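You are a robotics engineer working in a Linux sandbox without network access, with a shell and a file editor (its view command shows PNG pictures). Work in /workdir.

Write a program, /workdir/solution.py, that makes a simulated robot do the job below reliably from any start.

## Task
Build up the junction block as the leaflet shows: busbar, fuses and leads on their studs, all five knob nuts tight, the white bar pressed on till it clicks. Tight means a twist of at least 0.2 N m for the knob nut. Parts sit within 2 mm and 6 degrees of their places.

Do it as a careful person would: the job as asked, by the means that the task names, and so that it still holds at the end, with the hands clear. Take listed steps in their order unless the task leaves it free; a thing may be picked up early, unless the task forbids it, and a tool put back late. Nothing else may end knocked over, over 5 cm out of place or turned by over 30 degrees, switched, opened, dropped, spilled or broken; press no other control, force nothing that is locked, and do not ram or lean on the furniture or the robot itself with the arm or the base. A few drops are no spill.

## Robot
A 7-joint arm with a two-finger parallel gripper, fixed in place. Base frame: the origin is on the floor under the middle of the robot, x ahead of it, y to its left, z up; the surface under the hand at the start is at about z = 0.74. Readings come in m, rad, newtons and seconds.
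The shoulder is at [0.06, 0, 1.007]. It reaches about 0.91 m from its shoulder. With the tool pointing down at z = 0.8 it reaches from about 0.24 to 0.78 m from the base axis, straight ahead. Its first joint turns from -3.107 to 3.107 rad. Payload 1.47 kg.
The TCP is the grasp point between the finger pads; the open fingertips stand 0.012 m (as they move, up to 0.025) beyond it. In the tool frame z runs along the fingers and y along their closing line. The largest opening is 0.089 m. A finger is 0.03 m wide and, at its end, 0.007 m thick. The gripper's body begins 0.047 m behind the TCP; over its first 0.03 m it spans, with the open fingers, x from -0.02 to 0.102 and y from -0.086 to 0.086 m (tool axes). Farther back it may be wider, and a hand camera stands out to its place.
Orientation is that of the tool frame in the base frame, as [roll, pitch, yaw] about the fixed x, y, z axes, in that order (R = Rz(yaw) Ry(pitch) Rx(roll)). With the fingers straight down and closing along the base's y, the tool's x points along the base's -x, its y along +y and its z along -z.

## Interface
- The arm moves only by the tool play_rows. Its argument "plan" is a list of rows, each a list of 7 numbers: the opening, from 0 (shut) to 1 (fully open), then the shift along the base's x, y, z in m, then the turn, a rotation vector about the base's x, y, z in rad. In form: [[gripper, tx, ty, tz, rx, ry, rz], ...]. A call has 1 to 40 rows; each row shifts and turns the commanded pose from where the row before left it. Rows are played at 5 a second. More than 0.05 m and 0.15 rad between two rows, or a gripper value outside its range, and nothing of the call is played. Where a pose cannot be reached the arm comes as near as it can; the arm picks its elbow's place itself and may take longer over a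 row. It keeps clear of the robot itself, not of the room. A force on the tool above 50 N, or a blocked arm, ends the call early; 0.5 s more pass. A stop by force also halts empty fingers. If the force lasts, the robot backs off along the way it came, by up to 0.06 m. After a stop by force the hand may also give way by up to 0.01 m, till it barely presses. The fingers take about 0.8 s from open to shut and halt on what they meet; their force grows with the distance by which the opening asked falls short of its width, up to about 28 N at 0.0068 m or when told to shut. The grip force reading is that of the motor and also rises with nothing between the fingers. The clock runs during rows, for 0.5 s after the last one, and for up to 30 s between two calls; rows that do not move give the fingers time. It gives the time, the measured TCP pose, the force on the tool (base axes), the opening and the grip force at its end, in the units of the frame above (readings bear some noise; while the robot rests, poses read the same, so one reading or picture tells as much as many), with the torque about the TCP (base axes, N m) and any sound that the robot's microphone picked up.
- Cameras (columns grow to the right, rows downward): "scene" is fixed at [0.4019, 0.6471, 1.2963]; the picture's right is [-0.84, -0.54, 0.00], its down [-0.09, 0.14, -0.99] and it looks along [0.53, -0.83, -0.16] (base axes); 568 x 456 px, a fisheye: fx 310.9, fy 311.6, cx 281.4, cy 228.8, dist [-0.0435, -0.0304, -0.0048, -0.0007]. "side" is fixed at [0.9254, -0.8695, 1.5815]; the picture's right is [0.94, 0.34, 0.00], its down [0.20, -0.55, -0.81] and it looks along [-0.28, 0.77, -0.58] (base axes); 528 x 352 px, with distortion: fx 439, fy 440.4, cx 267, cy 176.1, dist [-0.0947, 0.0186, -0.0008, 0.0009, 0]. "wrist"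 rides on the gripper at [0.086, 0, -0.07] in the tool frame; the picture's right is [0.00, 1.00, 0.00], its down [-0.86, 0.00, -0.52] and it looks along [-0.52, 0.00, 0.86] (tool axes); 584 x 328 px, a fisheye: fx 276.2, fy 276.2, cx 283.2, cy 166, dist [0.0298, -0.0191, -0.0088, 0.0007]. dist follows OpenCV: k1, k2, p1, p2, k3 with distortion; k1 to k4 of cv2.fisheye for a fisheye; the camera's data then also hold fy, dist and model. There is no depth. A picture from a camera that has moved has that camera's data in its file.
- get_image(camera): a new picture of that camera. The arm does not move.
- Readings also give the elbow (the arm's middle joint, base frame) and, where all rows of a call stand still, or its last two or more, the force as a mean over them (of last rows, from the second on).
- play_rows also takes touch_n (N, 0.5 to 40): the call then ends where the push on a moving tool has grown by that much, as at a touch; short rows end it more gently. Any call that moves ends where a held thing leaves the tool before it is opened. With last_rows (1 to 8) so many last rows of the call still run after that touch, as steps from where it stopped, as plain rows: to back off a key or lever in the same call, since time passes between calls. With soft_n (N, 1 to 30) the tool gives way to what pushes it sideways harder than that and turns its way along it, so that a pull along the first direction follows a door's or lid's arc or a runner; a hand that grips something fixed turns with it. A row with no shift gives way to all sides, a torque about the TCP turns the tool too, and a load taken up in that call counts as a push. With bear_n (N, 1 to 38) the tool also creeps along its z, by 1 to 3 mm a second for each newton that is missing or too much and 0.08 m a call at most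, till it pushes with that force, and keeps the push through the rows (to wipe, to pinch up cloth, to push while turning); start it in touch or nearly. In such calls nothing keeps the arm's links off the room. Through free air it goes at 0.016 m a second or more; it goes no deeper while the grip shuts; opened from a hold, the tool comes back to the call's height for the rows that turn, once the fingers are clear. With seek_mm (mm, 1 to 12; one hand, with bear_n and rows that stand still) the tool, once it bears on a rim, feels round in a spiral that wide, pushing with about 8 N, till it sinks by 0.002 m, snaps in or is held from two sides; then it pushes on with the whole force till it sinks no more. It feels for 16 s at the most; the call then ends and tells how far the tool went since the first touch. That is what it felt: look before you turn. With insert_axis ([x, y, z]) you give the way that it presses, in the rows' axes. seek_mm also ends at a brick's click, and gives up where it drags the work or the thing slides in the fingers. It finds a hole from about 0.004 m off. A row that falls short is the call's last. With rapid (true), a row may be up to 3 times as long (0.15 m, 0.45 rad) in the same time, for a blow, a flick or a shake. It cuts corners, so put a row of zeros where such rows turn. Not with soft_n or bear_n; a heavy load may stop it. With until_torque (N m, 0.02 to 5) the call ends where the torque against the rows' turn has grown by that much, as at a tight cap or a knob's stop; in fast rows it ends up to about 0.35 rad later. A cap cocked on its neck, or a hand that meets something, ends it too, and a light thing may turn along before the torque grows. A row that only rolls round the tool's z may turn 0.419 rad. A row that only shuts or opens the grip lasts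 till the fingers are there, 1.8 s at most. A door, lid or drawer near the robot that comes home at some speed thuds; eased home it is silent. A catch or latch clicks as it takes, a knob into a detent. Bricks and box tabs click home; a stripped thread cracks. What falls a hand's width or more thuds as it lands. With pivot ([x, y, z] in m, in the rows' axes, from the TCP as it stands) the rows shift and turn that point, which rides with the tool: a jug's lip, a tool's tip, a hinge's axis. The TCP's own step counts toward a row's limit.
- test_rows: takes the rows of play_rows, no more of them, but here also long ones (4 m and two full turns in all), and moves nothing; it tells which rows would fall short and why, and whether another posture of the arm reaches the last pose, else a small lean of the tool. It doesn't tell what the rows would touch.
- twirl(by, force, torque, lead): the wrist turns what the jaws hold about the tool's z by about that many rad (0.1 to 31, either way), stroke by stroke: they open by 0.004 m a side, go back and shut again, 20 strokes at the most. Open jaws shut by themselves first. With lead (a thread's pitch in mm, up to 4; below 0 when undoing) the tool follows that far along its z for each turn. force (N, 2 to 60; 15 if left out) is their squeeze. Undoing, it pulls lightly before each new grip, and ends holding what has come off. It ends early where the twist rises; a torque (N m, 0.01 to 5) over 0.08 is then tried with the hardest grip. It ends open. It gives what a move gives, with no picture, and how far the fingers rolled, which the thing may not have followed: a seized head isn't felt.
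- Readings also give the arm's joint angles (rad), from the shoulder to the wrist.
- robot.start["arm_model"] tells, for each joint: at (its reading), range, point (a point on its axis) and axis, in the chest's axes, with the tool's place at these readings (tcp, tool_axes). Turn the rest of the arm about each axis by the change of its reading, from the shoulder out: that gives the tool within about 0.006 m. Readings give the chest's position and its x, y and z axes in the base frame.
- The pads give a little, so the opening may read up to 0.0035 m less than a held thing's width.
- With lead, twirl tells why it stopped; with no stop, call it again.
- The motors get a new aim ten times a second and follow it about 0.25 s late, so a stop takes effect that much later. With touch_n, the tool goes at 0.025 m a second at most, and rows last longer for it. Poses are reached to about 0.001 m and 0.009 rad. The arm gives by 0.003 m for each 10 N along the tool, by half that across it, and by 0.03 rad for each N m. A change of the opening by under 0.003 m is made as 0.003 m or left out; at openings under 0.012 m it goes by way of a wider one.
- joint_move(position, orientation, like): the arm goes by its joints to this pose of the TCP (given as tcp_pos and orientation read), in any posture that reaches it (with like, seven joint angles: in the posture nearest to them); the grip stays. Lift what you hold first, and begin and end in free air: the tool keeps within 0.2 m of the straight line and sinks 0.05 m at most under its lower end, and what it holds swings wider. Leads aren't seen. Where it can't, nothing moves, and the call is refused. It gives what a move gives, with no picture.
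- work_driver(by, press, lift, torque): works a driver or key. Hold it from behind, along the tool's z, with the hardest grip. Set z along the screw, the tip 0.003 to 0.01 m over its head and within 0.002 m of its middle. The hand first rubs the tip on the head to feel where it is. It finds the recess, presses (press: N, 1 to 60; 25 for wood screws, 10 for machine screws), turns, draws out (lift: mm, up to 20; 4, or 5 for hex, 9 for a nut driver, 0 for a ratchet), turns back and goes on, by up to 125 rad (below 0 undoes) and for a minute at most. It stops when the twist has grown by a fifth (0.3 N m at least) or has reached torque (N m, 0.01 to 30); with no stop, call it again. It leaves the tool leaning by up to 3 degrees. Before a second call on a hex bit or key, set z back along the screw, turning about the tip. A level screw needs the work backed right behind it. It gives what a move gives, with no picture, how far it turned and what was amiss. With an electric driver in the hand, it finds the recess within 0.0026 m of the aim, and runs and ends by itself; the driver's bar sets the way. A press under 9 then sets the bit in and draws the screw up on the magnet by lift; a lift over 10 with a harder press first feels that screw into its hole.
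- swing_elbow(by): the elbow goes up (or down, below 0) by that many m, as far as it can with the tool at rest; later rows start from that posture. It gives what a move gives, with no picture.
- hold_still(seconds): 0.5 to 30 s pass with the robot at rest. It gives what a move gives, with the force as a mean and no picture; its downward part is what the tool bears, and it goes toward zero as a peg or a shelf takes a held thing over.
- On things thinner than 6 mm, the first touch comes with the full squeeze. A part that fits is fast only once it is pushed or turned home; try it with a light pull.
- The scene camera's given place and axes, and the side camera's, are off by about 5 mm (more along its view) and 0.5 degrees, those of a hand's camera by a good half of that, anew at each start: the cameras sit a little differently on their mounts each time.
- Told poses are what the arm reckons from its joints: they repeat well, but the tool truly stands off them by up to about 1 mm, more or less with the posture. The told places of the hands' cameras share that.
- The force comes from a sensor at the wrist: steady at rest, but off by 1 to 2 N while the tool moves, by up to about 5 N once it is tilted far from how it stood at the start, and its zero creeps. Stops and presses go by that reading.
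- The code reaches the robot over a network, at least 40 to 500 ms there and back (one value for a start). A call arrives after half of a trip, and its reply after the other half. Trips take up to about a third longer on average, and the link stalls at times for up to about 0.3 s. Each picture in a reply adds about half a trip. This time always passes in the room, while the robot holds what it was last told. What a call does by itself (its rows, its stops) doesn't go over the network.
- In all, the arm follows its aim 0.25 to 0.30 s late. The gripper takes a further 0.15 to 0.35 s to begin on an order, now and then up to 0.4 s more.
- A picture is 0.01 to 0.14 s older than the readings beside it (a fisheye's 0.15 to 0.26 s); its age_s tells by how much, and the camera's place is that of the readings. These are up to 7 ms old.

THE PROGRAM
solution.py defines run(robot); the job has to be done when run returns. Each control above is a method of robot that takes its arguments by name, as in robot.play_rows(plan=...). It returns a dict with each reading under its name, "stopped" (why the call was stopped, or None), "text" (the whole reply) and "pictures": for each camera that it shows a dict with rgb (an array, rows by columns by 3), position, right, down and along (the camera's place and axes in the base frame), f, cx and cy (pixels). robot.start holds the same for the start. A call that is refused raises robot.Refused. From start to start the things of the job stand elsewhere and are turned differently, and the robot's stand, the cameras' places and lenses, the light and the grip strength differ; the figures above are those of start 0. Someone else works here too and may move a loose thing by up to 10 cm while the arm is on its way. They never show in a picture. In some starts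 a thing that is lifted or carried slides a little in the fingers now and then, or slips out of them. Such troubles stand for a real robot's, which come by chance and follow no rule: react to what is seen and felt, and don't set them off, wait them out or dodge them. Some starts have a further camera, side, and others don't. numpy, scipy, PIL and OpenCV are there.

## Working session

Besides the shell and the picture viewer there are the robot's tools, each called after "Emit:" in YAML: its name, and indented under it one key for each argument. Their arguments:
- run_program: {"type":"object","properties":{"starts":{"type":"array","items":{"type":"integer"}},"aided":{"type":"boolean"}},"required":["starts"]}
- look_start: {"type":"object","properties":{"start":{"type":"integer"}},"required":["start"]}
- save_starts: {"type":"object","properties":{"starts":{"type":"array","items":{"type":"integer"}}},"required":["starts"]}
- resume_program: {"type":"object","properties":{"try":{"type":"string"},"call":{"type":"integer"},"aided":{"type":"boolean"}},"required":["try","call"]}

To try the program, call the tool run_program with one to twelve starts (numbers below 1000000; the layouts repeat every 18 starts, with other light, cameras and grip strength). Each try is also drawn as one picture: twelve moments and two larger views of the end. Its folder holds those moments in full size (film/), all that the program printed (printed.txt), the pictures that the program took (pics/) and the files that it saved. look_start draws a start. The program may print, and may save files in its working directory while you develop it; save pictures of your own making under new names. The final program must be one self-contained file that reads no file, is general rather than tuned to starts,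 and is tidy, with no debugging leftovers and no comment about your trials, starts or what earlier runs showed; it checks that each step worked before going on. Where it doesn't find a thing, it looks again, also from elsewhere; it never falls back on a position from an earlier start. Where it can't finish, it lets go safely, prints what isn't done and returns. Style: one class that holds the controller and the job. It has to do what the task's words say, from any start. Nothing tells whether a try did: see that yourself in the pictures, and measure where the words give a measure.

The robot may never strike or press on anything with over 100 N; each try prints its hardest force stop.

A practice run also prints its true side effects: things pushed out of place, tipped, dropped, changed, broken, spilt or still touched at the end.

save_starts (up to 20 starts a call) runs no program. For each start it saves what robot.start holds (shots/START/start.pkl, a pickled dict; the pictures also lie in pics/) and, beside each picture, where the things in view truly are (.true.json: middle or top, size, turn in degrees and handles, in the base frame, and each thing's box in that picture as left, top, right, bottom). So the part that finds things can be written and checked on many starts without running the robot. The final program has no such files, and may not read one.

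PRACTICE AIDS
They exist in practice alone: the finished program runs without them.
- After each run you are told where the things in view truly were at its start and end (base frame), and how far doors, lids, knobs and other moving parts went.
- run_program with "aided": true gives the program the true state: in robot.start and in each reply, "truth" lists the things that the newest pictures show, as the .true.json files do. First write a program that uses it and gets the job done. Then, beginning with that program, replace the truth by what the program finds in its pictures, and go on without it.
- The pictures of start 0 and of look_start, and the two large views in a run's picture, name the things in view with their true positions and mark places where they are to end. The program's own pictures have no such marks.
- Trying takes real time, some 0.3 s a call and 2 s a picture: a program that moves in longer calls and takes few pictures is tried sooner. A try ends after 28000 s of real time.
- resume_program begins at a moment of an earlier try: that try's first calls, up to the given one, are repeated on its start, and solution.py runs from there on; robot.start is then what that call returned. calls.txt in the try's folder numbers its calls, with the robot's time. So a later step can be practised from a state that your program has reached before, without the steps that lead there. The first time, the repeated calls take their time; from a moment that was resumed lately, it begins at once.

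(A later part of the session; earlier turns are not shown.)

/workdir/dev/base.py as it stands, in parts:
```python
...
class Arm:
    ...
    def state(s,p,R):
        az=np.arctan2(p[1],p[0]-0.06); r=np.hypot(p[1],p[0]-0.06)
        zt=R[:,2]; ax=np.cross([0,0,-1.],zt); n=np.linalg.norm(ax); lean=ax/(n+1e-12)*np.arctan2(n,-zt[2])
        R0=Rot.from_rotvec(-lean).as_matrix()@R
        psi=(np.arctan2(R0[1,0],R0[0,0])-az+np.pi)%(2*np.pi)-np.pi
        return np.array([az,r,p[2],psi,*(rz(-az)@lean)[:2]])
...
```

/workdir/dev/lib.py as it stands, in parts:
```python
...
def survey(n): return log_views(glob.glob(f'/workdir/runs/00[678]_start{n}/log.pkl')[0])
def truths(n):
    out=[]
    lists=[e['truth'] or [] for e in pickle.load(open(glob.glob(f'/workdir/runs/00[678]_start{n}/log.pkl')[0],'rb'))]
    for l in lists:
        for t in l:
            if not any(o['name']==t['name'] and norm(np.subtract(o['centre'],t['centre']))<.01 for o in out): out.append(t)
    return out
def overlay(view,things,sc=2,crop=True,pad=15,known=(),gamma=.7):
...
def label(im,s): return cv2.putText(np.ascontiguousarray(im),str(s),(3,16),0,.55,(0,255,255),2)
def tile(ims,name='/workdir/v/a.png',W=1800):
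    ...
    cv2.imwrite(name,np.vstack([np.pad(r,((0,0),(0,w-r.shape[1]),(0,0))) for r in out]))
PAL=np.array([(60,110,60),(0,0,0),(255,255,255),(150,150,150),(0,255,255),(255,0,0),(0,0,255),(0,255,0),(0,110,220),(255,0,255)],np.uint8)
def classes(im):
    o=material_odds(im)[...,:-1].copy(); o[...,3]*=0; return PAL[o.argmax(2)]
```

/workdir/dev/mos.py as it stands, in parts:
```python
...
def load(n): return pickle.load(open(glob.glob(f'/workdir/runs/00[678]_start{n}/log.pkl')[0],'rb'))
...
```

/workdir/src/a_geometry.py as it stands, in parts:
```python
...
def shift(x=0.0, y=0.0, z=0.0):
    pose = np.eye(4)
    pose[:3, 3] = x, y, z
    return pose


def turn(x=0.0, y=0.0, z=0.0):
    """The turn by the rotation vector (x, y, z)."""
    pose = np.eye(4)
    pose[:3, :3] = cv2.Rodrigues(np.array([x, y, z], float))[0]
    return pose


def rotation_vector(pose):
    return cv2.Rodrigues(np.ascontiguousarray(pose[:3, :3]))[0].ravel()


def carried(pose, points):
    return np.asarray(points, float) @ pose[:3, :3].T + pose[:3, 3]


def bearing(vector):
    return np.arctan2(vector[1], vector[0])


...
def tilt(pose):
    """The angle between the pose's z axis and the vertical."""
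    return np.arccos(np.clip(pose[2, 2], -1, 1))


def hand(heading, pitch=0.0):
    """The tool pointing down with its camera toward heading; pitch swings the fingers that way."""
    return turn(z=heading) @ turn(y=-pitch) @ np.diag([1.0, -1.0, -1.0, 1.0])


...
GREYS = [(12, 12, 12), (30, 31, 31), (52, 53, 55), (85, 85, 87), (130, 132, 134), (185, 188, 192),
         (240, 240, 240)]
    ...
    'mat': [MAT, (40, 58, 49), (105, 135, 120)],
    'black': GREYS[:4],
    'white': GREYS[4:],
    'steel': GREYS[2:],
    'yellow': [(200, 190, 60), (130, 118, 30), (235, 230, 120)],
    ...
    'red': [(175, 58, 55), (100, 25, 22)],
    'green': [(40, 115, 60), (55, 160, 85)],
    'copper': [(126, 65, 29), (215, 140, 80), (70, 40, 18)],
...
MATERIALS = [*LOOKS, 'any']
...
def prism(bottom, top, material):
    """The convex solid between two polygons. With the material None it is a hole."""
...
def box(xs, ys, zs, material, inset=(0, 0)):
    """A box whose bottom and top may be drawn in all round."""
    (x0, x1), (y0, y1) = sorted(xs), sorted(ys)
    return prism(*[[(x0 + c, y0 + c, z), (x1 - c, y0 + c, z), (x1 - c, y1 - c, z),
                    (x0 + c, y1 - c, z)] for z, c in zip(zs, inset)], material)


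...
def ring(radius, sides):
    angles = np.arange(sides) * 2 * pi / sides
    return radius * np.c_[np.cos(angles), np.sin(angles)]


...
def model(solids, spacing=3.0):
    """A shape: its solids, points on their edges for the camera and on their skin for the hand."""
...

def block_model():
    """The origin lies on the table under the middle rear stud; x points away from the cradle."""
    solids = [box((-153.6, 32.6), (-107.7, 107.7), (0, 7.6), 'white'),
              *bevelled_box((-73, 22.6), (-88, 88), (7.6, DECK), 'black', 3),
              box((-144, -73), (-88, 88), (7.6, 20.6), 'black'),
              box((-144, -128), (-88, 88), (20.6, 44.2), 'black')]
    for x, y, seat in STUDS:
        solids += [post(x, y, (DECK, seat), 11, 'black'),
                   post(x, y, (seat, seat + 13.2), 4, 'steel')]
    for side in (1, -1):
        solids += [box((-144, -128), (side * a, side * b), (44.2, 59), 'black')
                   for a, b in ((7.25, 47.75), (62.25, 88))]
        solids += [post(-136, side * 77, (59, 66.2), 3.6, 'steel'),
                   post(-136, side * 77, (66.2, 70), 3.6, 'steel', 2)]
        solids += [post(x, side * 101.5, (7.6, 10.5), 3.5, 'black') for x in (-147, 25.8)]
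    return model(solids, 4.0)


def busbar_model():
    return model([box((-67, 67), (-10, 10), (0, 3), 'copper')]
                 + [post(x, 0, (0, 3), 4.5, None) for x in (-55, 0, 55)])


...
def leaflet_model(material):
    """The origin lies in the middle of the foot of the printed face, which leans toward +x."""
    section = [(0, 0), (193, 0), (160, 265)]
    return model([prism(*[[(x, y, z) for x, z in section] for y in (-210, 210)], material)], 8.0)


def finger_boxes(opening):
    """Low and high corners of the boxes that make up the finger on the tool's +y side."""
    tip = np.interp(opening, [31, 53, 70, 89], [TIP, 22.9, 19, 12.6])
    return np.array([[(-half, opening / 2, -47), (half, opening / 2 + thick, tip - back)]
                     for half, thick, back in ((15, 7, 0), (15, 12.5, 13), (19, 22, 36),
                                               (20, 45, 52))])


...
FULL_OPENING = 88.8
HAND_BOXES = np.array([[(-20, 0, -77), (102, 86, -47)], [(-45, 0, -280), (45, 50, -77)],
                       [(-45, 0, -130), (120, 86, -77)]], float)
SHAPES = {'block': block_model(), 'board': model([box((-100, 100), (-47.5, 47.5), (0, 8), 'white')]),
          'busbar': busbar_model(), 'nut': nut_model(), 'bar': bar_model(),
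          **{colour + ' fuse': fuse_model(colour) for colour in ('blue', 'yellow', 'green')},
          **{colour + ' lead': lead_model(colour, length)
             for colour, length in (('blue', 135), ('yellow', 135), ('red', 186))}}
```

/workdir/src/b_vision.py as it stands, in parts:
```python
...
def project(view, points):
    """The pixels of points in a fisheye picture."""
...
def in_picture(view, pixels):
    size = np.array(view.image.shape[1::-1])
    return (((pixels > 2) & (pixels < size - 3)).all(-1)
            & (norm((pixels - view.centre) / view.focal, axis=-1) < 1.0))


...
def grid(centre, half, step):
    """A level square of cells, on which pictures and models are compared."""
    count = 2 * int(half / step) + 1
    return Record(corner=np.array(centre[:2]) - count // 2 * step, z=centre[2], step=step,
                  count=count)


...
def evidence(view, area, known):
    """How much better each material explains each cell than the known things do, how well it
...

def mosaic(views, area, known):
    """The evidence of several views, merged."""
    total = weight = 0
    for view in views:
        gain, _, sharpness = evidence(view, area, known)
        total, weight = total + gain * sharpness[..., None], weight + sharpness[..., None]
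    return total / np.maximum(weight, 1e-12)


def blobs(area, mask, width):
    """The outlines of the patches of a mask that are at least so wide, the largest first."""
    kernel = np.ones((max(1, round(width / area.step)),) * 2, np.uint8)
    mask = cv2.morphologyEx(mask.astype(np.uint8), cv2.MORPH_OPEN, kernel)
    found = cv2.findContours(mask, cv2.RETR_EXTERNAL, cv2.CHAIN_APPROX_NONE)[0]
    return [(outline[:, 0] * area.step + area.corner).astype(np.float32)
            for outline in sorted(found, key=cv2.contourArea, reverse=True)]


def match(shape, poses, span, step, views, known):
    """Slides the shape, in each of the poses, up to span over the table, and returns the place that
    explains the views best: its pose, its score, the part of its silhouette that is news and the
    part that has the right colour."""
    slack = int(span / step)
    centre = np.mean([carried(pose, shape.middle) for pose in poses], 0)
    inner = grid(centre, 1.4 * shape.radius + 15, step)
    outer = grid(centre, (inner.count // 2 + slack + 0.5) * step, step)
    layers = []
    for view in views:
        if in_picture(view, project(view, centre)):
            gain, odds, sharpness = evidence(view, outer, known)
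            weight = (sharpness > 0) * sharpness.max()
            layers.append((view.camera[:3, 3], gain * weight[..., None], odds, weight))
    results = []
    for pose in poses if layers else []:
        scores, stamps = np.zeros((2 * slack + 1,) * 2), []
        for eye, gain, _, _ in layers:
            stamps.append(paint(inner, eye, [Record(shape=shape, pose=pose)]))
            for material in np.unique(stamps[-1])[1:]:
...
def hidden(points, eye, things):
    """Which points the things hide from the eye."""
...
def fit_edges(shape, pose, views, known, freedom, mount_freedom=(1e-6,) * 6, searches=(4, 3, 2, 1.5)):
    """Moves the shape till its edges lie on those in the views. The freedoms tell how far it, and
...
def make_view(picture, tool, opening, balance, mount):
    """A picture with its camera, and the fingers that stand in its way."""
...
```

View /workdir/v/a.png

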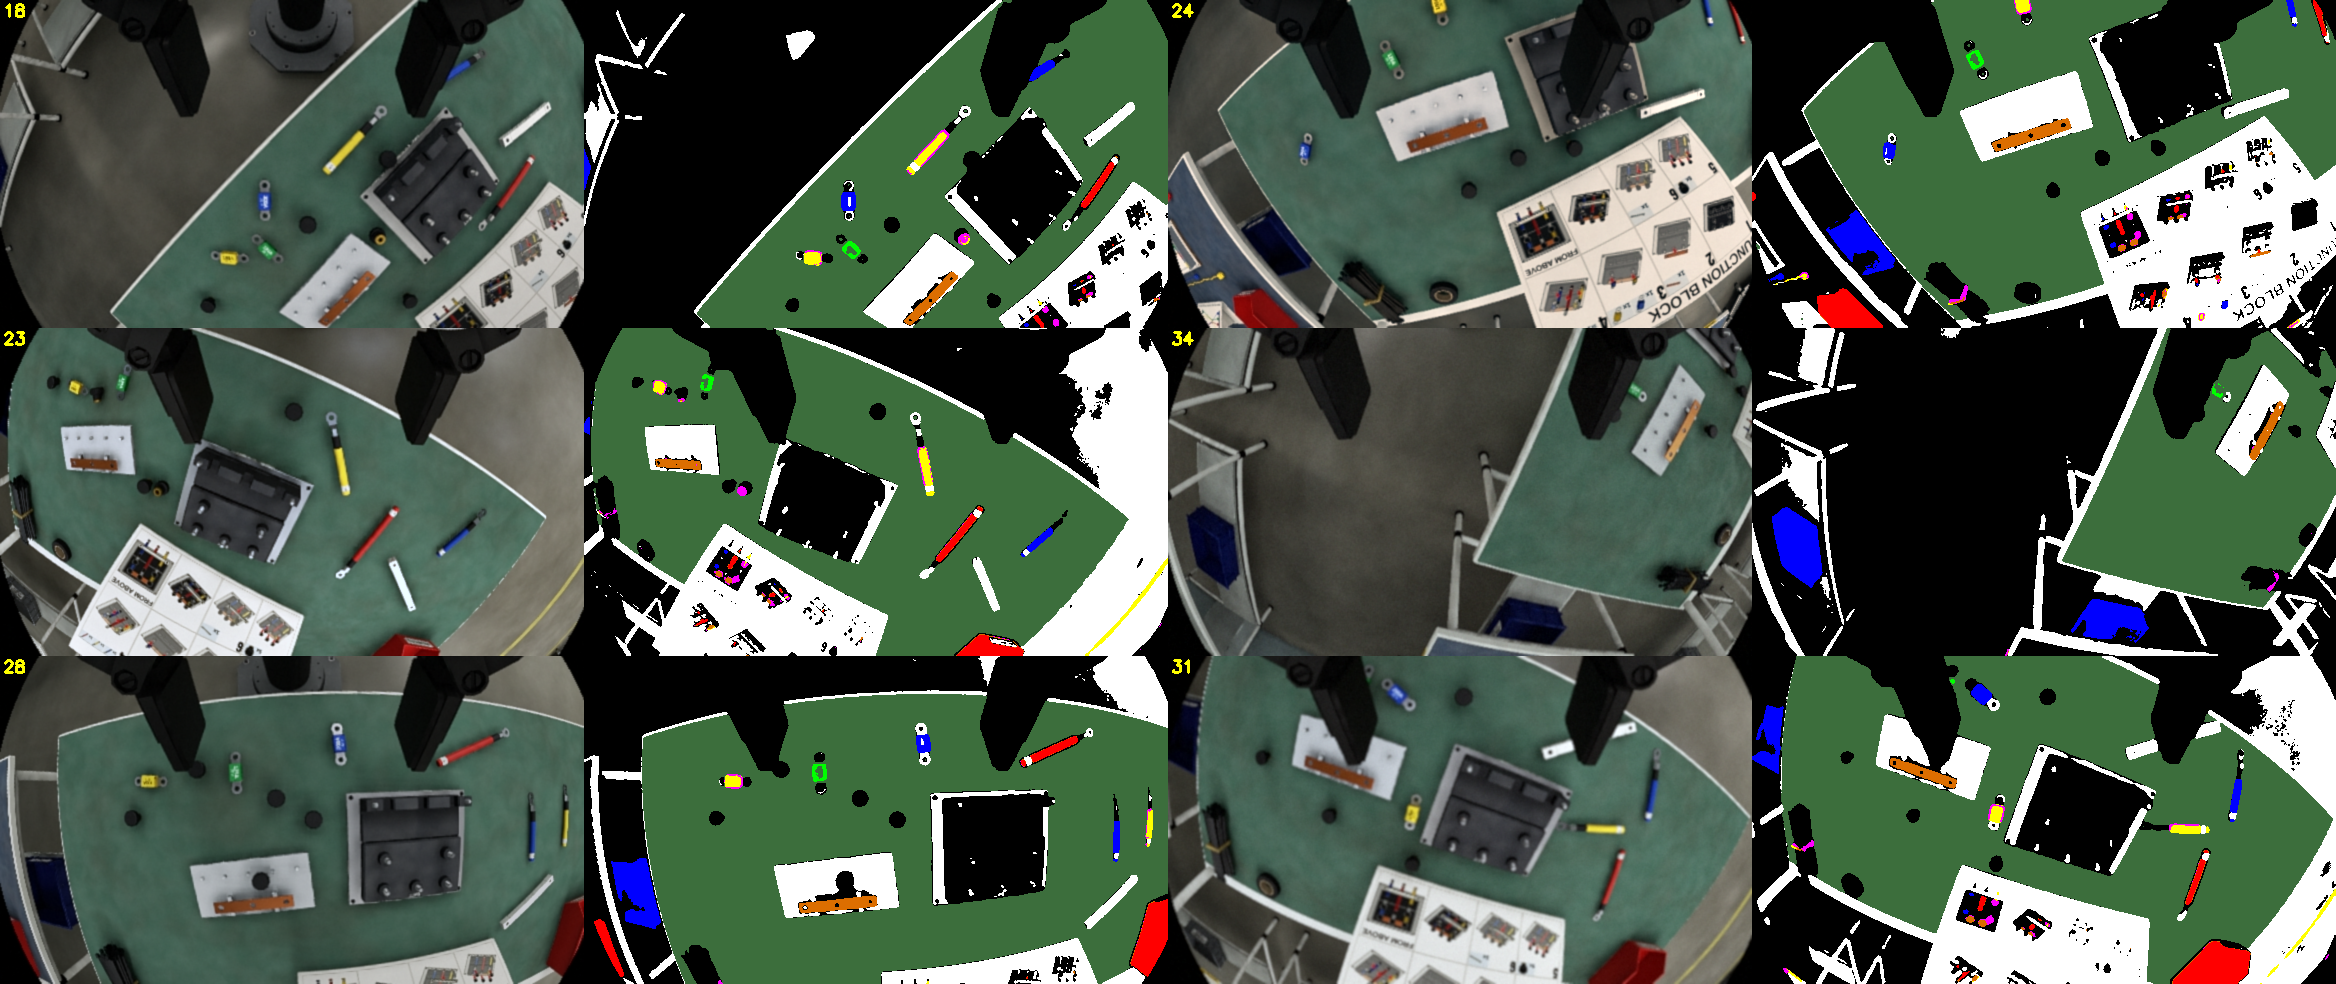

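```bash
cd /workdir/src && python - <<'EOF'
import re
s=open('a_geometry.py').read()
s=s.replace("""    'black': GREYS[:4],
    'white': GREYS[4:],
""","""    'black': GREYS[:3],
    'slate': GREYS[:4],
    'white': GREYS[3:],
""")
a=s.index('def block_model'); b=s.index('def busbar_model')
s=s[:a]+s[a:b].replace("'black'","'slate'")+s[b:]
open('a_geometry.py','w').write(s)
s=open('b_vision.py').read()
a=s.index('def mosaic'); b=s.index('def blobs')
s=s[:a]+'''def mosaic(views, area, known):
    """The gain and the odds of several views, merged, by the material's name."""
    total = weight = 0
    for view in views:
        gain, odds, sharpness = evidence(view, area, known)
        total, weight = total + np.stack([gain, odds]) * sharpness[..., None], weight + sharpness
    return [dict(zip(MATERIALS, np.moveaxis(layers, 2, 0) / np.maximum(weight, 1e-12)))
            for layers in total]


'''+s[b:]
open('b_vision.py','w').write(s)
EOF
sed -i 's/PAL=np.array(\[(60,110,60),(0,0,0),/PAL=np.array([(60,110,60),(0,0,0),(60,60,60),/; s/o\[...,3\]\*=0/o[...,4]*=0/' ../dev/lib.py
cat > c_job.py <<'EOF'
# ------------------------------------------------------------------------------------------ job

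SHOULDER = np.array([60.0, 0.0, 1007.0])
ARM_REACH = 642.0       # from the shoulder to the wrist, with the elbow not quite straight
WRIST = (247.0, 76.0)   # how far the wrist lies behind the TCP, and off the tool's axis
ROLL_LIMIT = 2.7        # of the camera, either way from pointing away from the shoulder
PITCH_LIMITS = (-0.52, 1.08)

# The leaflet's steps in their order: each part and its place in the block's frame.
STEPS = [('busbar', shift(0, 0, 40) @ turn(z=pi / 2)),
         ('blue fuse', shift(-25.5, -55, 40)), ('yellow fuse', shift(-25.5, 55, 40)),
         ('blue lead', shift(-51, -55, 44.1)), ('yellow lead', shift(-51, 55, 44.1)),
         ('red lead', shift(0, 0, 43.3)),
         ('nut', shift(0, 55, 44.1)), ('nut', shift(0, 0, 45.4)), ('nut', shift(0, -55, 44.1)),
         ('nut', shift(-51, 55, 46.5)), ('nut', shift(-51, -55, 46.5)),
         ('bar', shift(-136, 0, 59) @ turn(z=pi / 2))]

# For each kind of part: its width in the jaws, the point that is gripped, how far the fingertips
# pass that point, other places along the part to grip it by, its turns onto itself, and how far
# over its place it hangs clear of the studs.
KINDS = {
    'busbar': Record(width=20, point=(0, 0, 1.5), depth=4, others=(-25, 25), turns=2, hover=21),
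    'fuse': Record(width=19, point=(0, 0, 6.8), depth=1.8, others=(-8, 8), turns=2, hover=20),
    'lead': Record(width=13, point=(-44, 0, 6.3), depth=4.8, others=(12, -25, -55), turns=1,
                   hover=22),
    'nut': Record(width=26.6, point=(0, 0, 20.5), depth=4.5, others=(), turns=24, hover=15),
    'bar': Record(width=16, point=(0, 0, 7), depth=4, others=(-65, -35, 35, 65), turns=2, hover=17),
}
NECK = Record(width=16, point=(0, 0, 4), depth=3.5)

LYING = (3, 3, 1e-3, 1e-4, 1e-4, 0.05)      # how far a pose may be off, for fit_edges
LOOSE = (3, 3, 3, 0.1, 0.1, 0.1)
GRIPPED = (2, 0.3, 2, 0.005, 0.05, 0.005)


def main_material(name):
    return {'block': 'slate', 'board': 'white', 'busbar': 'copper', 'nut': 'black',
            'bar': 'white'}.get(name, name.split()[0])


def lowest(thing):
    return carried(thing.pose, thing.shape.corners)[:, 2].min()


def middle(thing):
    return carried(thing.pose, thing.shape.middle)


def resting(shape, attitude, x, y, z):
    """The pose of the shape in that attitude, with its middle over (x, y), standing at height z."""
    centre = carried(attitude, shape.middle)
    return shift(x - centre[0], y - centre[1], z - carried(attitude, shape.corners)[:, 2].min()) @ attitude


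def arm_state(tool):
    """The tool's azimuth, radius and height round the shoulder, its roll and its lean."""
    offset = tool[:3, 3] - SHOULDER
    local = turn(z=-bearing(offset)) @ tool
    axis = np.cross([0, 0, -1], local[:3, 2])
    lean = axis / (norm(axis) + 1e-12) * (pi - tilt(tool))
    roll = bearing((turn(*-lean) @ local)[:3, 0])
    return np.array([bearing(offset), norm(offset[:2]), tool[2, 3], roll, *lean[:2]])


def arm_pose(azimuth, radius, z, roll, lean_x, lean_y):
    return (shift(*SHOULDER[:2]) @ turn(z=azimuth) @ shift(radius, 0, z) @ turn(lean_x, lean_y)
            @ hand(roll))


def wrist(tool):
    side = carried(inv(tool), SHOULDER)[:2]
    return carried(tool, [*side / norm(side) * WRIST[1], -WRIST[0]])


def in_reach(tool):
    return 230 < norm(wrist(tool) - SHOULDER) < ARM_REACH and abs(arm_state(tool)[3]) < ROLL_LIMIT


def straight(start, end, step, angle=0.14):
    """Poses from start to end, at most step and angle apart."""
    move, rotation = end[:3, 3] - start[:3, 3], rotation_vector(end @ inv(start))
    count = max(1, int(np.ceil(max(norm(move) / step, norm(rotation) / angle))))
    return [shift(*start[:3, 3] + part * move) @ turn(*part * rotation) @ shift(*-start[:3, 3]) @ start
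            for part in np.arange(1, count + 1) / count]


def box_distance(points, low, high):
    outside = np.maximum(np.maximum(low - points, points - high), 0)
    return np.sqrt(np.einsum('ij,ij->i', outside, outside).min(initial=1e4))


class JunctionBlockJob:
    """Moves the arm, keeps track of the things on the table and does the leaflet's steps.

    A step that meets a setback raises RuntimeError; the part is then looked for and taken anew.
    """

    def __init__(self, robot):
        self.robot = robot
        self.note(robot.start)
        self.aim = self.tool            # the commanded pose
        self.opening = FULL_OPENING     # the commanded opening
        self.balance = np.ones(3, np.float32)
        self.mount = np.eye(4)          # from the camera's told place to its true one
        self.camera_on_tool = inv(self.tool) @ self.view_of(robot.start).camera
        self.table_z = 740.0
        self.table = self.block = None
        self.things = []                # all that stands on the table
        self.held = None                # the part in the jaws; its grip is its pose in the tool
        self.to_do = list(STEPS)

    # ------------------------------------------------------------------------------------ moving

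    def note(self, reply):
        roll, pitch, yaw = reply['orientation']
        self.tool = (shift(*1000 * np.array(reply['tcp_pos'])) @ turn(z=yaw) @ turn(y=pitch)
                     @ turn(x=roll))
        self.width = 1000 * reply['grip_width']
        self.reply = reply

    def play(self, poses, still=0, **options):
        """Moves the tool through the poses and tells whether it got to the last."""
        poses = [self.aim, *poses]
        poses += poses[-1:] * still
        for first in range(0, len(poses) - 1, 40):
            batch = poses[first:first + 41]
            self.note(self.robot.play_rows(plan=self.rows(batch), **options))
            if self.reply['stopped'] or not self.is_at(batch[-1]):
                self.aim = self.tool
                return False
            self.aim = batch[-1]
        return True

    def rows(self, poses):
        return [[float(value) for value in (self.opening / FULL_OPENING, *(b - a)[:3, 3] / 1000,
                                            *rotation_vector(b @ inv(a)))]
                for a, b in zip(poses, poses[1:])]

    def is_at(self, pose):
        error = inv(pose) @ self.tool
        return norm(error[:3, 3]) < 4 and norm(rotation_vector(error)) < 0.04

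    def glide(self, goal, step=15):
        """A short straight move through free air."""
        if not self.play(straight(self.aim, goal, step), still=2):
            raise RuntimeError(f'a move ended early ({self.reply["stopped"]})')

    def lower(self, z, touch):
        """Goes straight down to the height z or till it touches; tells how far short it stopped."""
        start = self.aim
        near, goal = (shift(z=min(z + above - start[2, 3], 0)) @ start for above in (10, 0))
        if not self.play(straight(start, near, 5) + straight(near, goal, 2), touch_n=touch):
            self.aim = shift(z=self.tool[2, 3] - start[2, 3]) @ start
        return self.aim[2, 3] - z

    def set_opening(self, opening):
        self.opening = min(opening, FULL_OPENING)
        self.play([], still=2)

    def cloud(self, without=None):
        """Points on the skin of all that the hand has to keep clear of."""
        points = np.vstack([np.zeros((0, 3))] + [carried(thing.pose, thing.shape.skin)
                                                 for thing in self.known(without, self.held)])
        return points[points[:, 2] > self.table_z + 1]

    def clearance(self, tool, opening, cloud, load=None):
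        """How near the hand in that pose, with the part in it, comes to the points."""
        points = carried(inv(tool), cloud)
        gap = norm(cloud - wrist(tool), axis=1).min(initial=200) - 55
        if load:
            gap = min(gap, box_distance(carried(inv(load.grip), points), load.shape.low, load.shape.high))
        points[:, 1] = abs(points[:, 1])
        points = points[(points[:, 1] < 130) & (abs(points[:, 0] - 40) < 120)]
        return min(gap, *(box_distance(points, *corners)
                          for corners in (*finger_boxes(opening), *HAND_BOXES)))

    def headroom(self, tool):
        """How far the hand's body and the wrist stay over the table."""
        corners = [corner for low, high in HAND_BOXES for corner in product(
            (low[0], high[0]), (-high[1], high[1]), (low[2], high[2]))]
        return min(carried(tool, corners)[:, 2].min(), wrist(tool)[2] - 55) - self.table_z

    def route(self, goal):
        """A way to the goal, up, round the shoulder and down, that keeps clear of everything."""
        start, end, cloud = arm_state(self.aim), arm_state(goal), self.cloud()
        if start[3] * self.reply['joint angles'][6] > 1:
            start[3] -= np.sign(start[3]) * 2 * pi
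        opening = max(self.opening, self.width)

        def leg(a, b, fineness=1):
            d = b - a
            count = int(np.ceil(fineness * max(norm([d[0] * max(a[1], b[1]), d[1], d[2]]) / 40,
                                               (abs(d[0] + d[3]) + norm(d[4:]) * (1 + abs(d[0]))) / 0.14)))
            return [arm_pose(*a + d * (i + 1) / count) for i in range(count)]

        def is_free(tool):
            loads = [Record(pose=tool @ self.held.grip, shape=self.held.shape)] if self.held else []
            return (norm(wrist(tool) - SHOULDER) < ARM_REACH + 3 and self.headroom(tool) > 30
                    and all(lowest(load) > self.table_z + 25 for load in loads)
                    and self.clearance(tool, opening, cloud, self.held) > 7)

        for radius, rise in product((900, 520, 420), (0, 15, 30, 50, 80, 120)):
            z = max(start[2], end[2]) + rise
            stops = [[state[0], r, z, *state[3:]] for state, r in (
                (start, start[1]), (start, min(start[1], radius)),
                (end, min(end[1], radius)), (end, end[1]))]
            stops = np.array([start, *stops, end])
            if all(is_free(tool) for a, b in zip(stops[1:4], stops[2:5]) for tool in leg(a, b, 2)):
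                return [tool for a, b in zip(stops, stops[1:]) for tool in leg(a, b)] or [goal]
        return None

    def travel(self, goal, then=None):
        """Goes to the goal if there is a way to it, and on from it to then; tells if there was."""
        way = self.route(goal)
        if way is None:
            return False
        trial = [self.aim, *way[::-1][::len(way) // 36 + 1][::-1], goal if then is None else then]
        if 'would fall short' in self.robot.test_rows(plan=self.rows(trial)):
            return False
        if not self.play(way, still=2):
            raise RuntimeError(f'a move ended early ({self.reply["stopped"]})')
        # Stops leave the commanded pose uncertain; the poses reached in free air bring it back.
        error = inv(self.aim) @ self.tool
        self.aim = self.aim @ shift(*0.3 * error[:3, 3]) @ turn(*0.3 * rotation_vector(error))
        return True

    # ----------------------------------------------------------------------------------- looking

    def view_of(self, reply):
        return make_view(reply['pictures']['wrist'], self.tool, self.width, self.balance, self.mount)

    def look(self):
        return self.view_of(self.robot.get_image(camera='wrist'))

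    def known(self, *without):
        return [thing for thing in self.things if all(thing is not other for other in without)]

    def scenery(self, *without):
        return [self.table, *self.known(*without)]

    def look_around(self):
        """Pictures of the whole table, from high up."""
        self.opening, views = FULL_OPENING, []
        stops = list(zip(np.radians(np.arange(-72, 73, 24)), [0.9, 0.6] * 4))
        for azimuth, lean in stops if arm_state(self.aim)[0] < 0 else stops[::-1]:
            if self.travel(arm_pose(azimuth, 440, self.table_z + 330, 0, 0, -lean)):
                views.append(self.look())
        return views

    def look_at(self, target, count, distance, without=None):
        """Pictures of a point from so many sides."""
        self.opening, views, cloud = FULL_OPENING, [], self.cloud()
        choices = []
        for roll, pitch, farther in product(np.arange(-2.4, 2.5, 0.4), (0, 0.3, 0.6, 0.9), (1, 1.25, 1.6)):
            tool = hand(bearing(target - SHOULDER) + roll, pitch)
            camera = tool @ self.camera_on_tool
            tool = shift(*target - carried(camera, (0, 0, distance * farther))) @ tool
            eye = carried(tool, self.camera_on_tool[:3, 3])
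            if in_reach(tool) and self.clearance(tool, FULL_OPENING, cloud) > 20:
                covered = hidden(target + np.c_[ring(10, 6), np.zeros(6)], eye, self.known(without))
                choices.append(Record(tool=tool, ray=camera[:3, 2], roll=roll,
                                      cost=pitch + 2 * (farther - 1) + 4 * covered.mean()))
        rays = []
        while choices and len(views) < count:
            roll = arm_state(self.aim)[3]
            choices.sort(key=lambda choice: choice.cost + 0.15 * abs(choice.roll - roll) + sum(
                5 * max(0.75 - norm(choice.ray - ray), 0) for ray in rays))
            choice = choices.pop(0)
            if self.travel(choice.tool):
                views.append(self.look())
                rays.append(choice.ray)
        return views

    def add(self, name, shape, pose):
        self.things.append(Record(name=name, shape=shape, pose=pose, kind=KINDS.get(name.split()[-1]),
                                  done=False))
        return self.things[-1]

    def search(self, name, shape, views, area, gain, width, without=None):
        """The best place for the shape among the unexplained patches of its material, or None."""
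        known, results = self.scenery(without), []
        size = shape.high - shape.low
        for outline in blobs(area, gain[main_material(name)] > 0.4, width)[:8]:
            centre, sides, angle = cv2.minAreaRect(outline)
            if max(sides) < 0.25 * size[0]:
                continue
            yaws = np.radians(angle) + np.add.outer(np.arange(4) * pi / 2, (-0.1, 0, 0.1)).ravel()
            if name == 'nut':
                attitudes = [np.eye(4), turn(x=pi)]
            else:
                attitudes = [turn(z=yaw) for yaw in (np.arange(0, pi, 0.2) if 'fuse' in name else yaws)]
            z = self.table_z + (18 if name == 'busbar' else 0)
            poses = [resting(shape, attitude, *centre, z) for attitude in attitudes]
            step = max(1.5, shape.radius / 40)
            results += match(shape, poses, 25 + 0.3 * shape.radius, step, views, known)[:1]
        results = [result for result in results if result.news > 0.3 and result.right > 0.55]
        if not results:
            return None
        best = max(results, key=lambda result: result.news + result.right)
        return fit_edges(shape, best.pose, views, known[1:], LYING, searches=(3, 2, 1.5)).pose

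    def read_table(self, views):
        """Finds the table, the block and all that is in the way."""
        area = grid((300, 0, self.table_z), 950, 4)
        mats = blobs(area, mosaic(views, area, [])[1]['mat'] > 0.5, 20)
        if not mats:
            raise RuntimeError('the table was not found')
        (x, y), (length, depth), angle = cv2.minAreaRect(mats[0])
        top = box((4 - length / 2, length / 2 - 4), (4 - depth / 2, depth / 2 - 4), (-1, 0), 'mat')
        self.table = Record(shape=model([top], 200),
                            pose=shift(x, y, self.table_z) @ turn(z=np.radians(angle)))
        self.things = []
        gain = mosaic(views, area, self.scenery())[0]
        pose = self.search('block', SHAPES['block'], views, area, gain, 100)
        if pose is None:
            raise RuntimeError('the block was not found')
        self.block = self.add('block', SHAPES['block'], pose)
        for outline in blobs(area, gain['white'] > 0.4, 20)[:1]:
            leaflet = leaflet_model('white')
            poses = [resting(leaflet, turn(z=yaw), *outline.mean(0), self.table_z)
                     for yaw in np.arange(0, 2 * pi, 0.07)]
            pose = match(leaflet, poses, 200, 8, views, self.scenery())[0].pose
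            pose = fit_edges(leaflet, pose, views, self.things, (10, 10, *LYING[2:]),
                             searches=(8, 5, 3, 2)).pose
            self.add('leaflet', leaflet_model('any'), pose)
        gain = mosaic(views, area, self.scenery())[0]
        pose = self.search('board', SHAPES['board'], views, area, gain, 30)
        if pose is not None:
            self.add('board', SHAPES['board'], pose)
        gain = mosaic(views, area, self.scenery())[0]
        for outline in blobs(area, gain['any'] * (gain['mat'] == 0) > 0.6, 44):
            corners = cv2.boxPoints(cv2.minAreaRect(outline))
            corners += 12 * (corners - corners.mean(0)) / norm(corners - corners.mean(0), axis=1)[:, None]
            solid = prism(*[np.c_[corners, np.full(4, z)] for z in (0, 110)], 'any')
            self.add('clutter', model([solid], 10), shift(z=self.table_z))

    def find_parts(self, views):
        """Adds the parts that are not yet known."""
        area = grid((300, 0, self.table_z + 10), 950, 3)
        gain = mosaic(views, area, self.scenery())[0]
        names = [name for name, _ in STEPS] + ['green fuse']
        for name in sorted(set(names), key=lambda name: (-SHAPES[name].radius, name)):
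            for _ in range(names.count(name) - sum(thing.name == name for thing in self.things)):
                pose = self.search(name, SHAPES[name], views, area, gain, 12 if name == 'nut' else 6)
                if pose is not None:
                    self.add(name, SHAPES[name], pose)

EOF
cd ../dev && cat > t6.py <<'EOF'
from lib import *
def stub(n):
    st=pickle.load(open(f'/workdir/shots/{n%18}/start.pkl','rb'))
    return JunctionBlockJob(Record(start=st))
def compare(J,n):
    out=[]
    for t in truths(n):
        nm=t['name']; key={'copper busbar':'busbar','knob nut':'nut','white clamp bar':'bar','nut board':'board'}.get(nm,' '.join(nm.split()[::2]))
        c=[th for th in J.things if th.name==key]
        if not c: out.append(f'MISSING {key}'); continue
        d=min(norm(middle(th)[:2]-np.array(t['centre'][:2])*1e3) for th in c)
        if d>3.5: out.append(f'{key} {d:.1f}')
    return out
if __name__=='__main__':
  ims=[]
  for n in map(int,sys.argv[1:]):
    V,L=survey(n); J=stub(n); t=time.time(); J.read_table(V); t1=time.time(); J.find_parts(V)
    print(n,'%.1f %.1f'%(t1-t,time.time()-t1),'block',J.block.pose[:2,3],np.degrees(bearing(J.block.pose[:,0])).round(1),len(J.things),sum(t.name=='clutter' for t in J.things),compare(J,n))
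    pickle.dump((J.table,J.things),open(f'/workdir/v/world{n}.pkl','wb'))
    v=min(V,key=lambda v:norm(project(v,J.block.pose[:3,3])-[283,120])); ims.append(label(overlay(v,J.things,sc=1.5,crop=False,known=J.things),n))
  tile(ims)
EOF
python t6.py 18 23 26 34
```

```text
18 8.0 8.8 block [652.76 237.38] 5.8 18 3 ['blue lead 3.9', 'nut 55.0', 'nut 367.7', 'nut 110.9', 'nut 128.6', 'nut 75.5', 'MISSING green fuse']
23 7.6 6.9 block [744.61 152.6 ] 0.1 18 3 ['busbar 8.0', 'red lead 4.8', 'yellow lead 4.2', 'nut 3.6', 'nut 6.4', 'nut 4.6', 'nut 3.7', 'MISSING green fuse']
26 6.2 8.2 block [ 582.26 -299.97] -95.9 19 3 ['blue fuse 3.8', 'nut 108.6', 'nut 108.6', 'nut 111.0', 'bar 5.8']
34 6.9 6.5 block [450.36 435.1 ] 84.5 18 3 ['busbar 3.5', 'blue fuse 4.5', 'red lead 4.8', 'yellow lead 7.7', 'blue lead 5.8', 'nut 152.0', 'nut 277.3', 'nut 5.8', 'nut 110.6', 'nut 69.2', 'MISSING green fuse']
```

View /workdir/v/a.png

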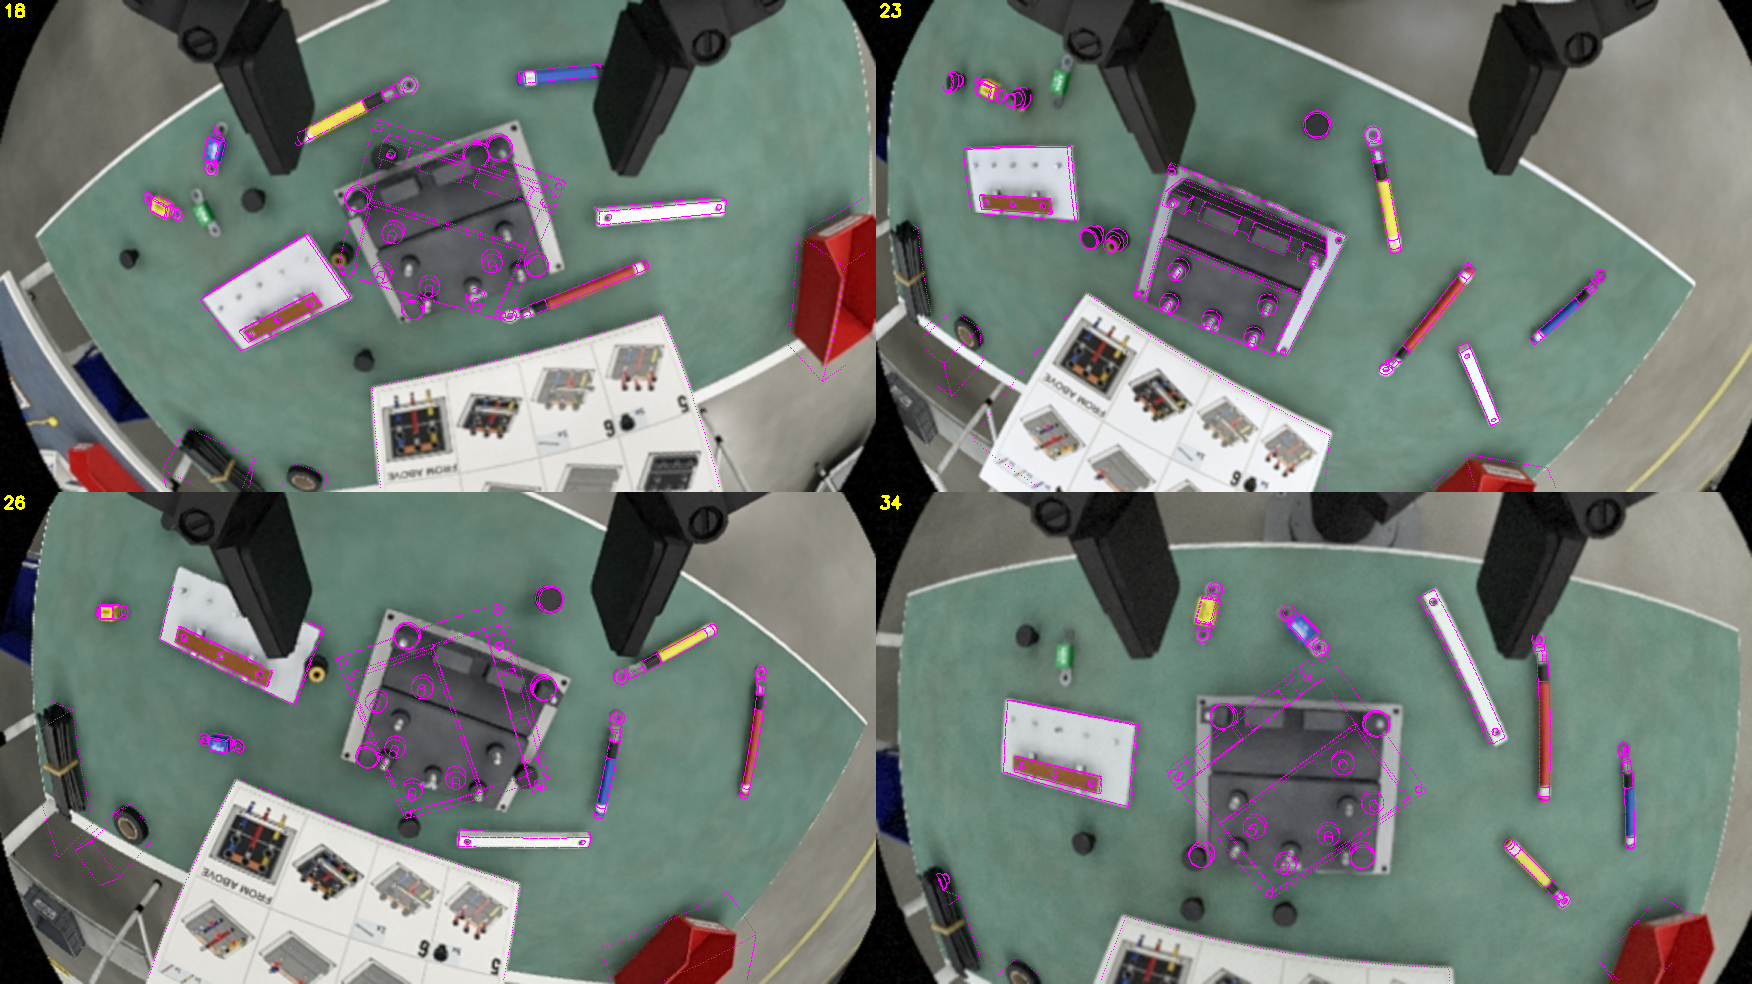

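```bash
cd /workdir/src && python - <<'EOF'
s=open('a_geometry.py').read()
s=s.replace("'green': [(40, 115, 60), (55, 160, 85)],","'green': [(45, 112, 64), (55, 160, 85), (105, 175, 125)],")
open('a_geometry.py','w').write(s)
s=open('b_vision.py').read()
s=s.replace("""    kernel = np.ones((max(1, round(width / area.step)),) * 2, np.uint8)
""","""    kernel = cv2.getStructuringElement(cv2.MORPH_ELLIPSE, (int(width / area.step) | 1,) * 2)
""")
open('b_vision.py','w').write(s)
s=open('c_job.py').read()
a=s.index("        known, results = self.scenery(without), []"); b=s.index("        results = [result for result in results if result.news > 0.3")
s=s[:a]+'''        known, results = self.scenery(without), []
        attitudes = [turn(z=yaw) for yaw in np.linspace(0, 2 * pi, 72, endpoint=False)]
        if name == 'nut':
            attitudes = [np.eye(4), turn(x=pi)]
        z = self.table_z + (18 if name == 'busbar' else 0)
        for outline in blobs(area, gain[main_material(name)] > 0.35, width)[:8]:
            centre, sides, _ = cv2.minAreaRect(outline)
            if max(sides) > 0.4 * shape.radius:
                poses = [resting(shape, attitude, *centre, z) for attitude in attitudes]
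                step = max(1.5, shape.radius / 40)
                results += match(shape, poses, 25 + 0.3 * shape.radius, step, views, known)[:1]
'''+s[b:]
s=s.replace("12 if name == 'nut' else 6)","14 if name == 'nut' else 7)")
open('c_job.py','w').write(s)
EOF
cd ../dev && export OPENBLAS_NUM_THREADS=1 && (python t6.py 18 19 20 21 22 23 24 25 26 > /tmp/o1 2>&1 & python t6.py 27 28 29 30 31 32 33 34 35 > /tmp/o2 2>&1; wait; cat /tmp/o1 /tmp/o2)
```

```text
Traceback (most recent call last):
  File "/workdir/dev/t6.py", line 17, in <module>
    V,L=survey(n); J=stub(n); t=time.time(); J.read_table(V); t1=time.time(); J.find_parts(V)
                                             ~~~~~~~~~~~~^^^
  File "/workdir/dev/sol.py", line 799, in read_table
    pose = match(leaflet, poses, 200, 8, views, self.scenery())[0].pose
           ~~~~~~~~~~~~~~~~~~~~~~~~~~~~~~~~~~~~~~~~~~~~~~~~~~~~^^^
IndexError: list index out of range
27 10.8 7.0 block [ 599.16 -314.89] -45.1 19 3 []
28 9.8 8.9 block [ 599.05 -316.38] -44.9 19 3 ['yellow lead 4.3', 'blue lead 3.6', 'nut 5.5']
29 10.2 9.4 block [ 635.67 -277.4 ] -45.1 19 3 ['busbar 4.0', 'yellow fuse 4.0', 'blue fuse 4.5', 'red lead 4.0', 'blue lead 4.3', 'nut 5.0', 'nut 5.0', 'nut 5.2', 'nut 5.1', 'bar 4.3', 'green fuse 3.9', 'board 3.7']
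30 9.0 9.5 block [ 523.65 -386.31] -44.9 19 3 ['busbar 4.0', 'yellow fuse 7.3', 'blue fuse 5.7', 'red lead 4.5', 'nut 5.2', 'nut 5.1', 'green fuse 4.9', 'board 4.7']
Traceback (most recent call last):
  File "/workdir/dev/t6.py", line 17, in <module>
    V,L=survey(n); J=stub(n); t=time.time(); J.read_table(V); t1=time.time(); J.find_parts(V)
                                             ~~~~~~~~~~~~^^^
  File "/workdir/dev/sol.py", line 799, in read_table
    pose = match(leaflet, poses, 200, 8, views, self.scenery())[0].pose
           ~~~~~~~~~~~~~~~~~~~~~~~~~~~~~~~~~~~~~~~~~~~~~~~~~~~~^^^
IndexError: list index out of range
```

```bash
cd /workdir/src && python - <<'EOF'
s=open('b_vision.py').read()
s=s.replace("""        if in_picture(view, project(view, centre)):
""","""        if in_picture(view, project(view, carried(poses[0], shape.corners))).any():
""")
open('b_vision.py','w').write(s)
EOF
cd ../dev && export OPENBLAS_NUM_THREADS=1 && python -c "import lib" && (python t6.py 18 19 20 21 22 23 24 > /tmp/o1 2>&1 & python t6.py 25 26 31 32 33 34 35 > /tmp/o2 2>&1; wait; cat /tmp/o1 /tmp/o2)
```

```text
18 12.2 11.4 block [634.13 280.51] 45.4 18 3 ['blue lead 4.0', 'nut 120.1']
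19 13.1 11.8 block [ 561.65 -279.43] -45.1 19 3 []
20 11.9 11.1 block [ 565.75 -278.64] -44.9 19 3 ['busbar 3.6', 'red lead 5.3', 'yellow lead 4.0', 'blue lead 4.4', 'nut 4.2', 'nut 4.2', 'bar 3.9']
21 12.2 11.6 block [ 601.62 -456.19] -44.8 17 1 ['busbar 4.2', 'yellow lead 5.7', 'blue lead 4.0', 'nut 358.1', 'nut 138.4', 'nut 4.0', 'bar 6.3']
22 12.4 11.2 block [ 599.17 -384.1 ] -45.1 19 3 ['yellow lead 3.8', 'nut 5.5', 'bar 4.4']
23 12.5 12.7 block [740.82 152.49] 0.3 19 3 ['busbar 7.2', 'red lead 4.9', 'yellow lead 4.3', 'nut 3.6', 'nut 6.4', 'nut 4.6', 'nut 3.7', 'bar 3.7']
24 11.6 11.7 block [595.63  -3.04] -0.2 19 3 ['red lead 3.8', 'nut 3.9']
25 11.6 10.6 block [ 595.62 -314.55] -45.0 18 3 ['yellow fuse 3.5', 'blue fuse 4.1', 'red lead 4.5', 'blue lead 4.0', 'nut 163.3']
26 13.2 12.1 block [ 631.23 -276.99] -44.8 19 3 ['blue fuse 4.1', 'nut 4.9', 'bar 5.8']
31 11.7 12.0 block [ 664.96 -243.05] -45.0 18 3 ['red lead 5.6', 'yellow lead 4.6', 'blue lead 3.5', 'nut 3.9', 'nut 155.1', 'bar 3.5']
32 12.5 10.8 block [544.71 247.52] -0.3 19 3 ['nut 3.7', 'bar 4.1']
33 11.6 12.0 block [ 599.5  -388.63] -45.0 19 3 ['yellow fuse 4.2', 'red lead 3.9', 'yellow lead 5.0', 'blue lead 5.0', 'nut 4.3', 'nut 7.5', 'nut 4.1', 'nut 8.4', 'bar 4.0', 'green fuse 3.8']
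34 11.5 9.9 block [490.51 425.31] 45.0 18 3 ['busbar 6.2', 'red lead 4.9', 'yellow lead 7.7', 'blue lead 6.9', 'nut 73.2', 'nut 4.8', 'nut 3.7']
35 12.3 10.9 block [ 604.36 -242.66] -44.9 19 3 ['busbar 6.7', 'yellow fuse 4.5', 'blue fuse 5.6', 'red lead 8.2', 'yellow lead 7.5', 'blue lead 5.2', 'nut 3.8', 'nut 5.0', 'nut 4.8', 'nut 8.0', 'nut 7.7', 'bar 9.5', 'green fuse 4.8', 'board 6.2']
```

```bash
cd /workdir/dev && cat > t7.py <<'EOF'
from t6 import *
ims=[]
for n in map(int,sys.argv[1:]):
    V,L=survey(n); J=stub(n); J.table,J.things=pickle.load(open(f'/workdir/v/world{n}.pkl','rb'))
    area=grid((300,0,750),950,3); nuts=[t for t in J.things if t.name=='nut']
    gain,odds=mosaic(V,area,J.scenery(*nuts))
    im=np.dstack([odds['mat']*.3,gain['black'].clip(0),gain['brass'].clip(0)+.4*(gain['any']==0)])*255
    im=im.clip(0,255).astype(np.uint8).copy()
    for t in nuts: cv2.circle(im,tuple(((middle(t)[:2]-area.corner)/3).astype(int)),9,(255,255,255),1)
    y,x=np.nonzero(odds['mat']>.5)
    ims.append(label(cv2.resize(im[y.min():y.max(),x.min():x.max()],None,fx=1.6,fy=1.6),n))
tile(ims,W=2400)
EOF
python t7.py 21 34 25
```

```text
(no output)
```

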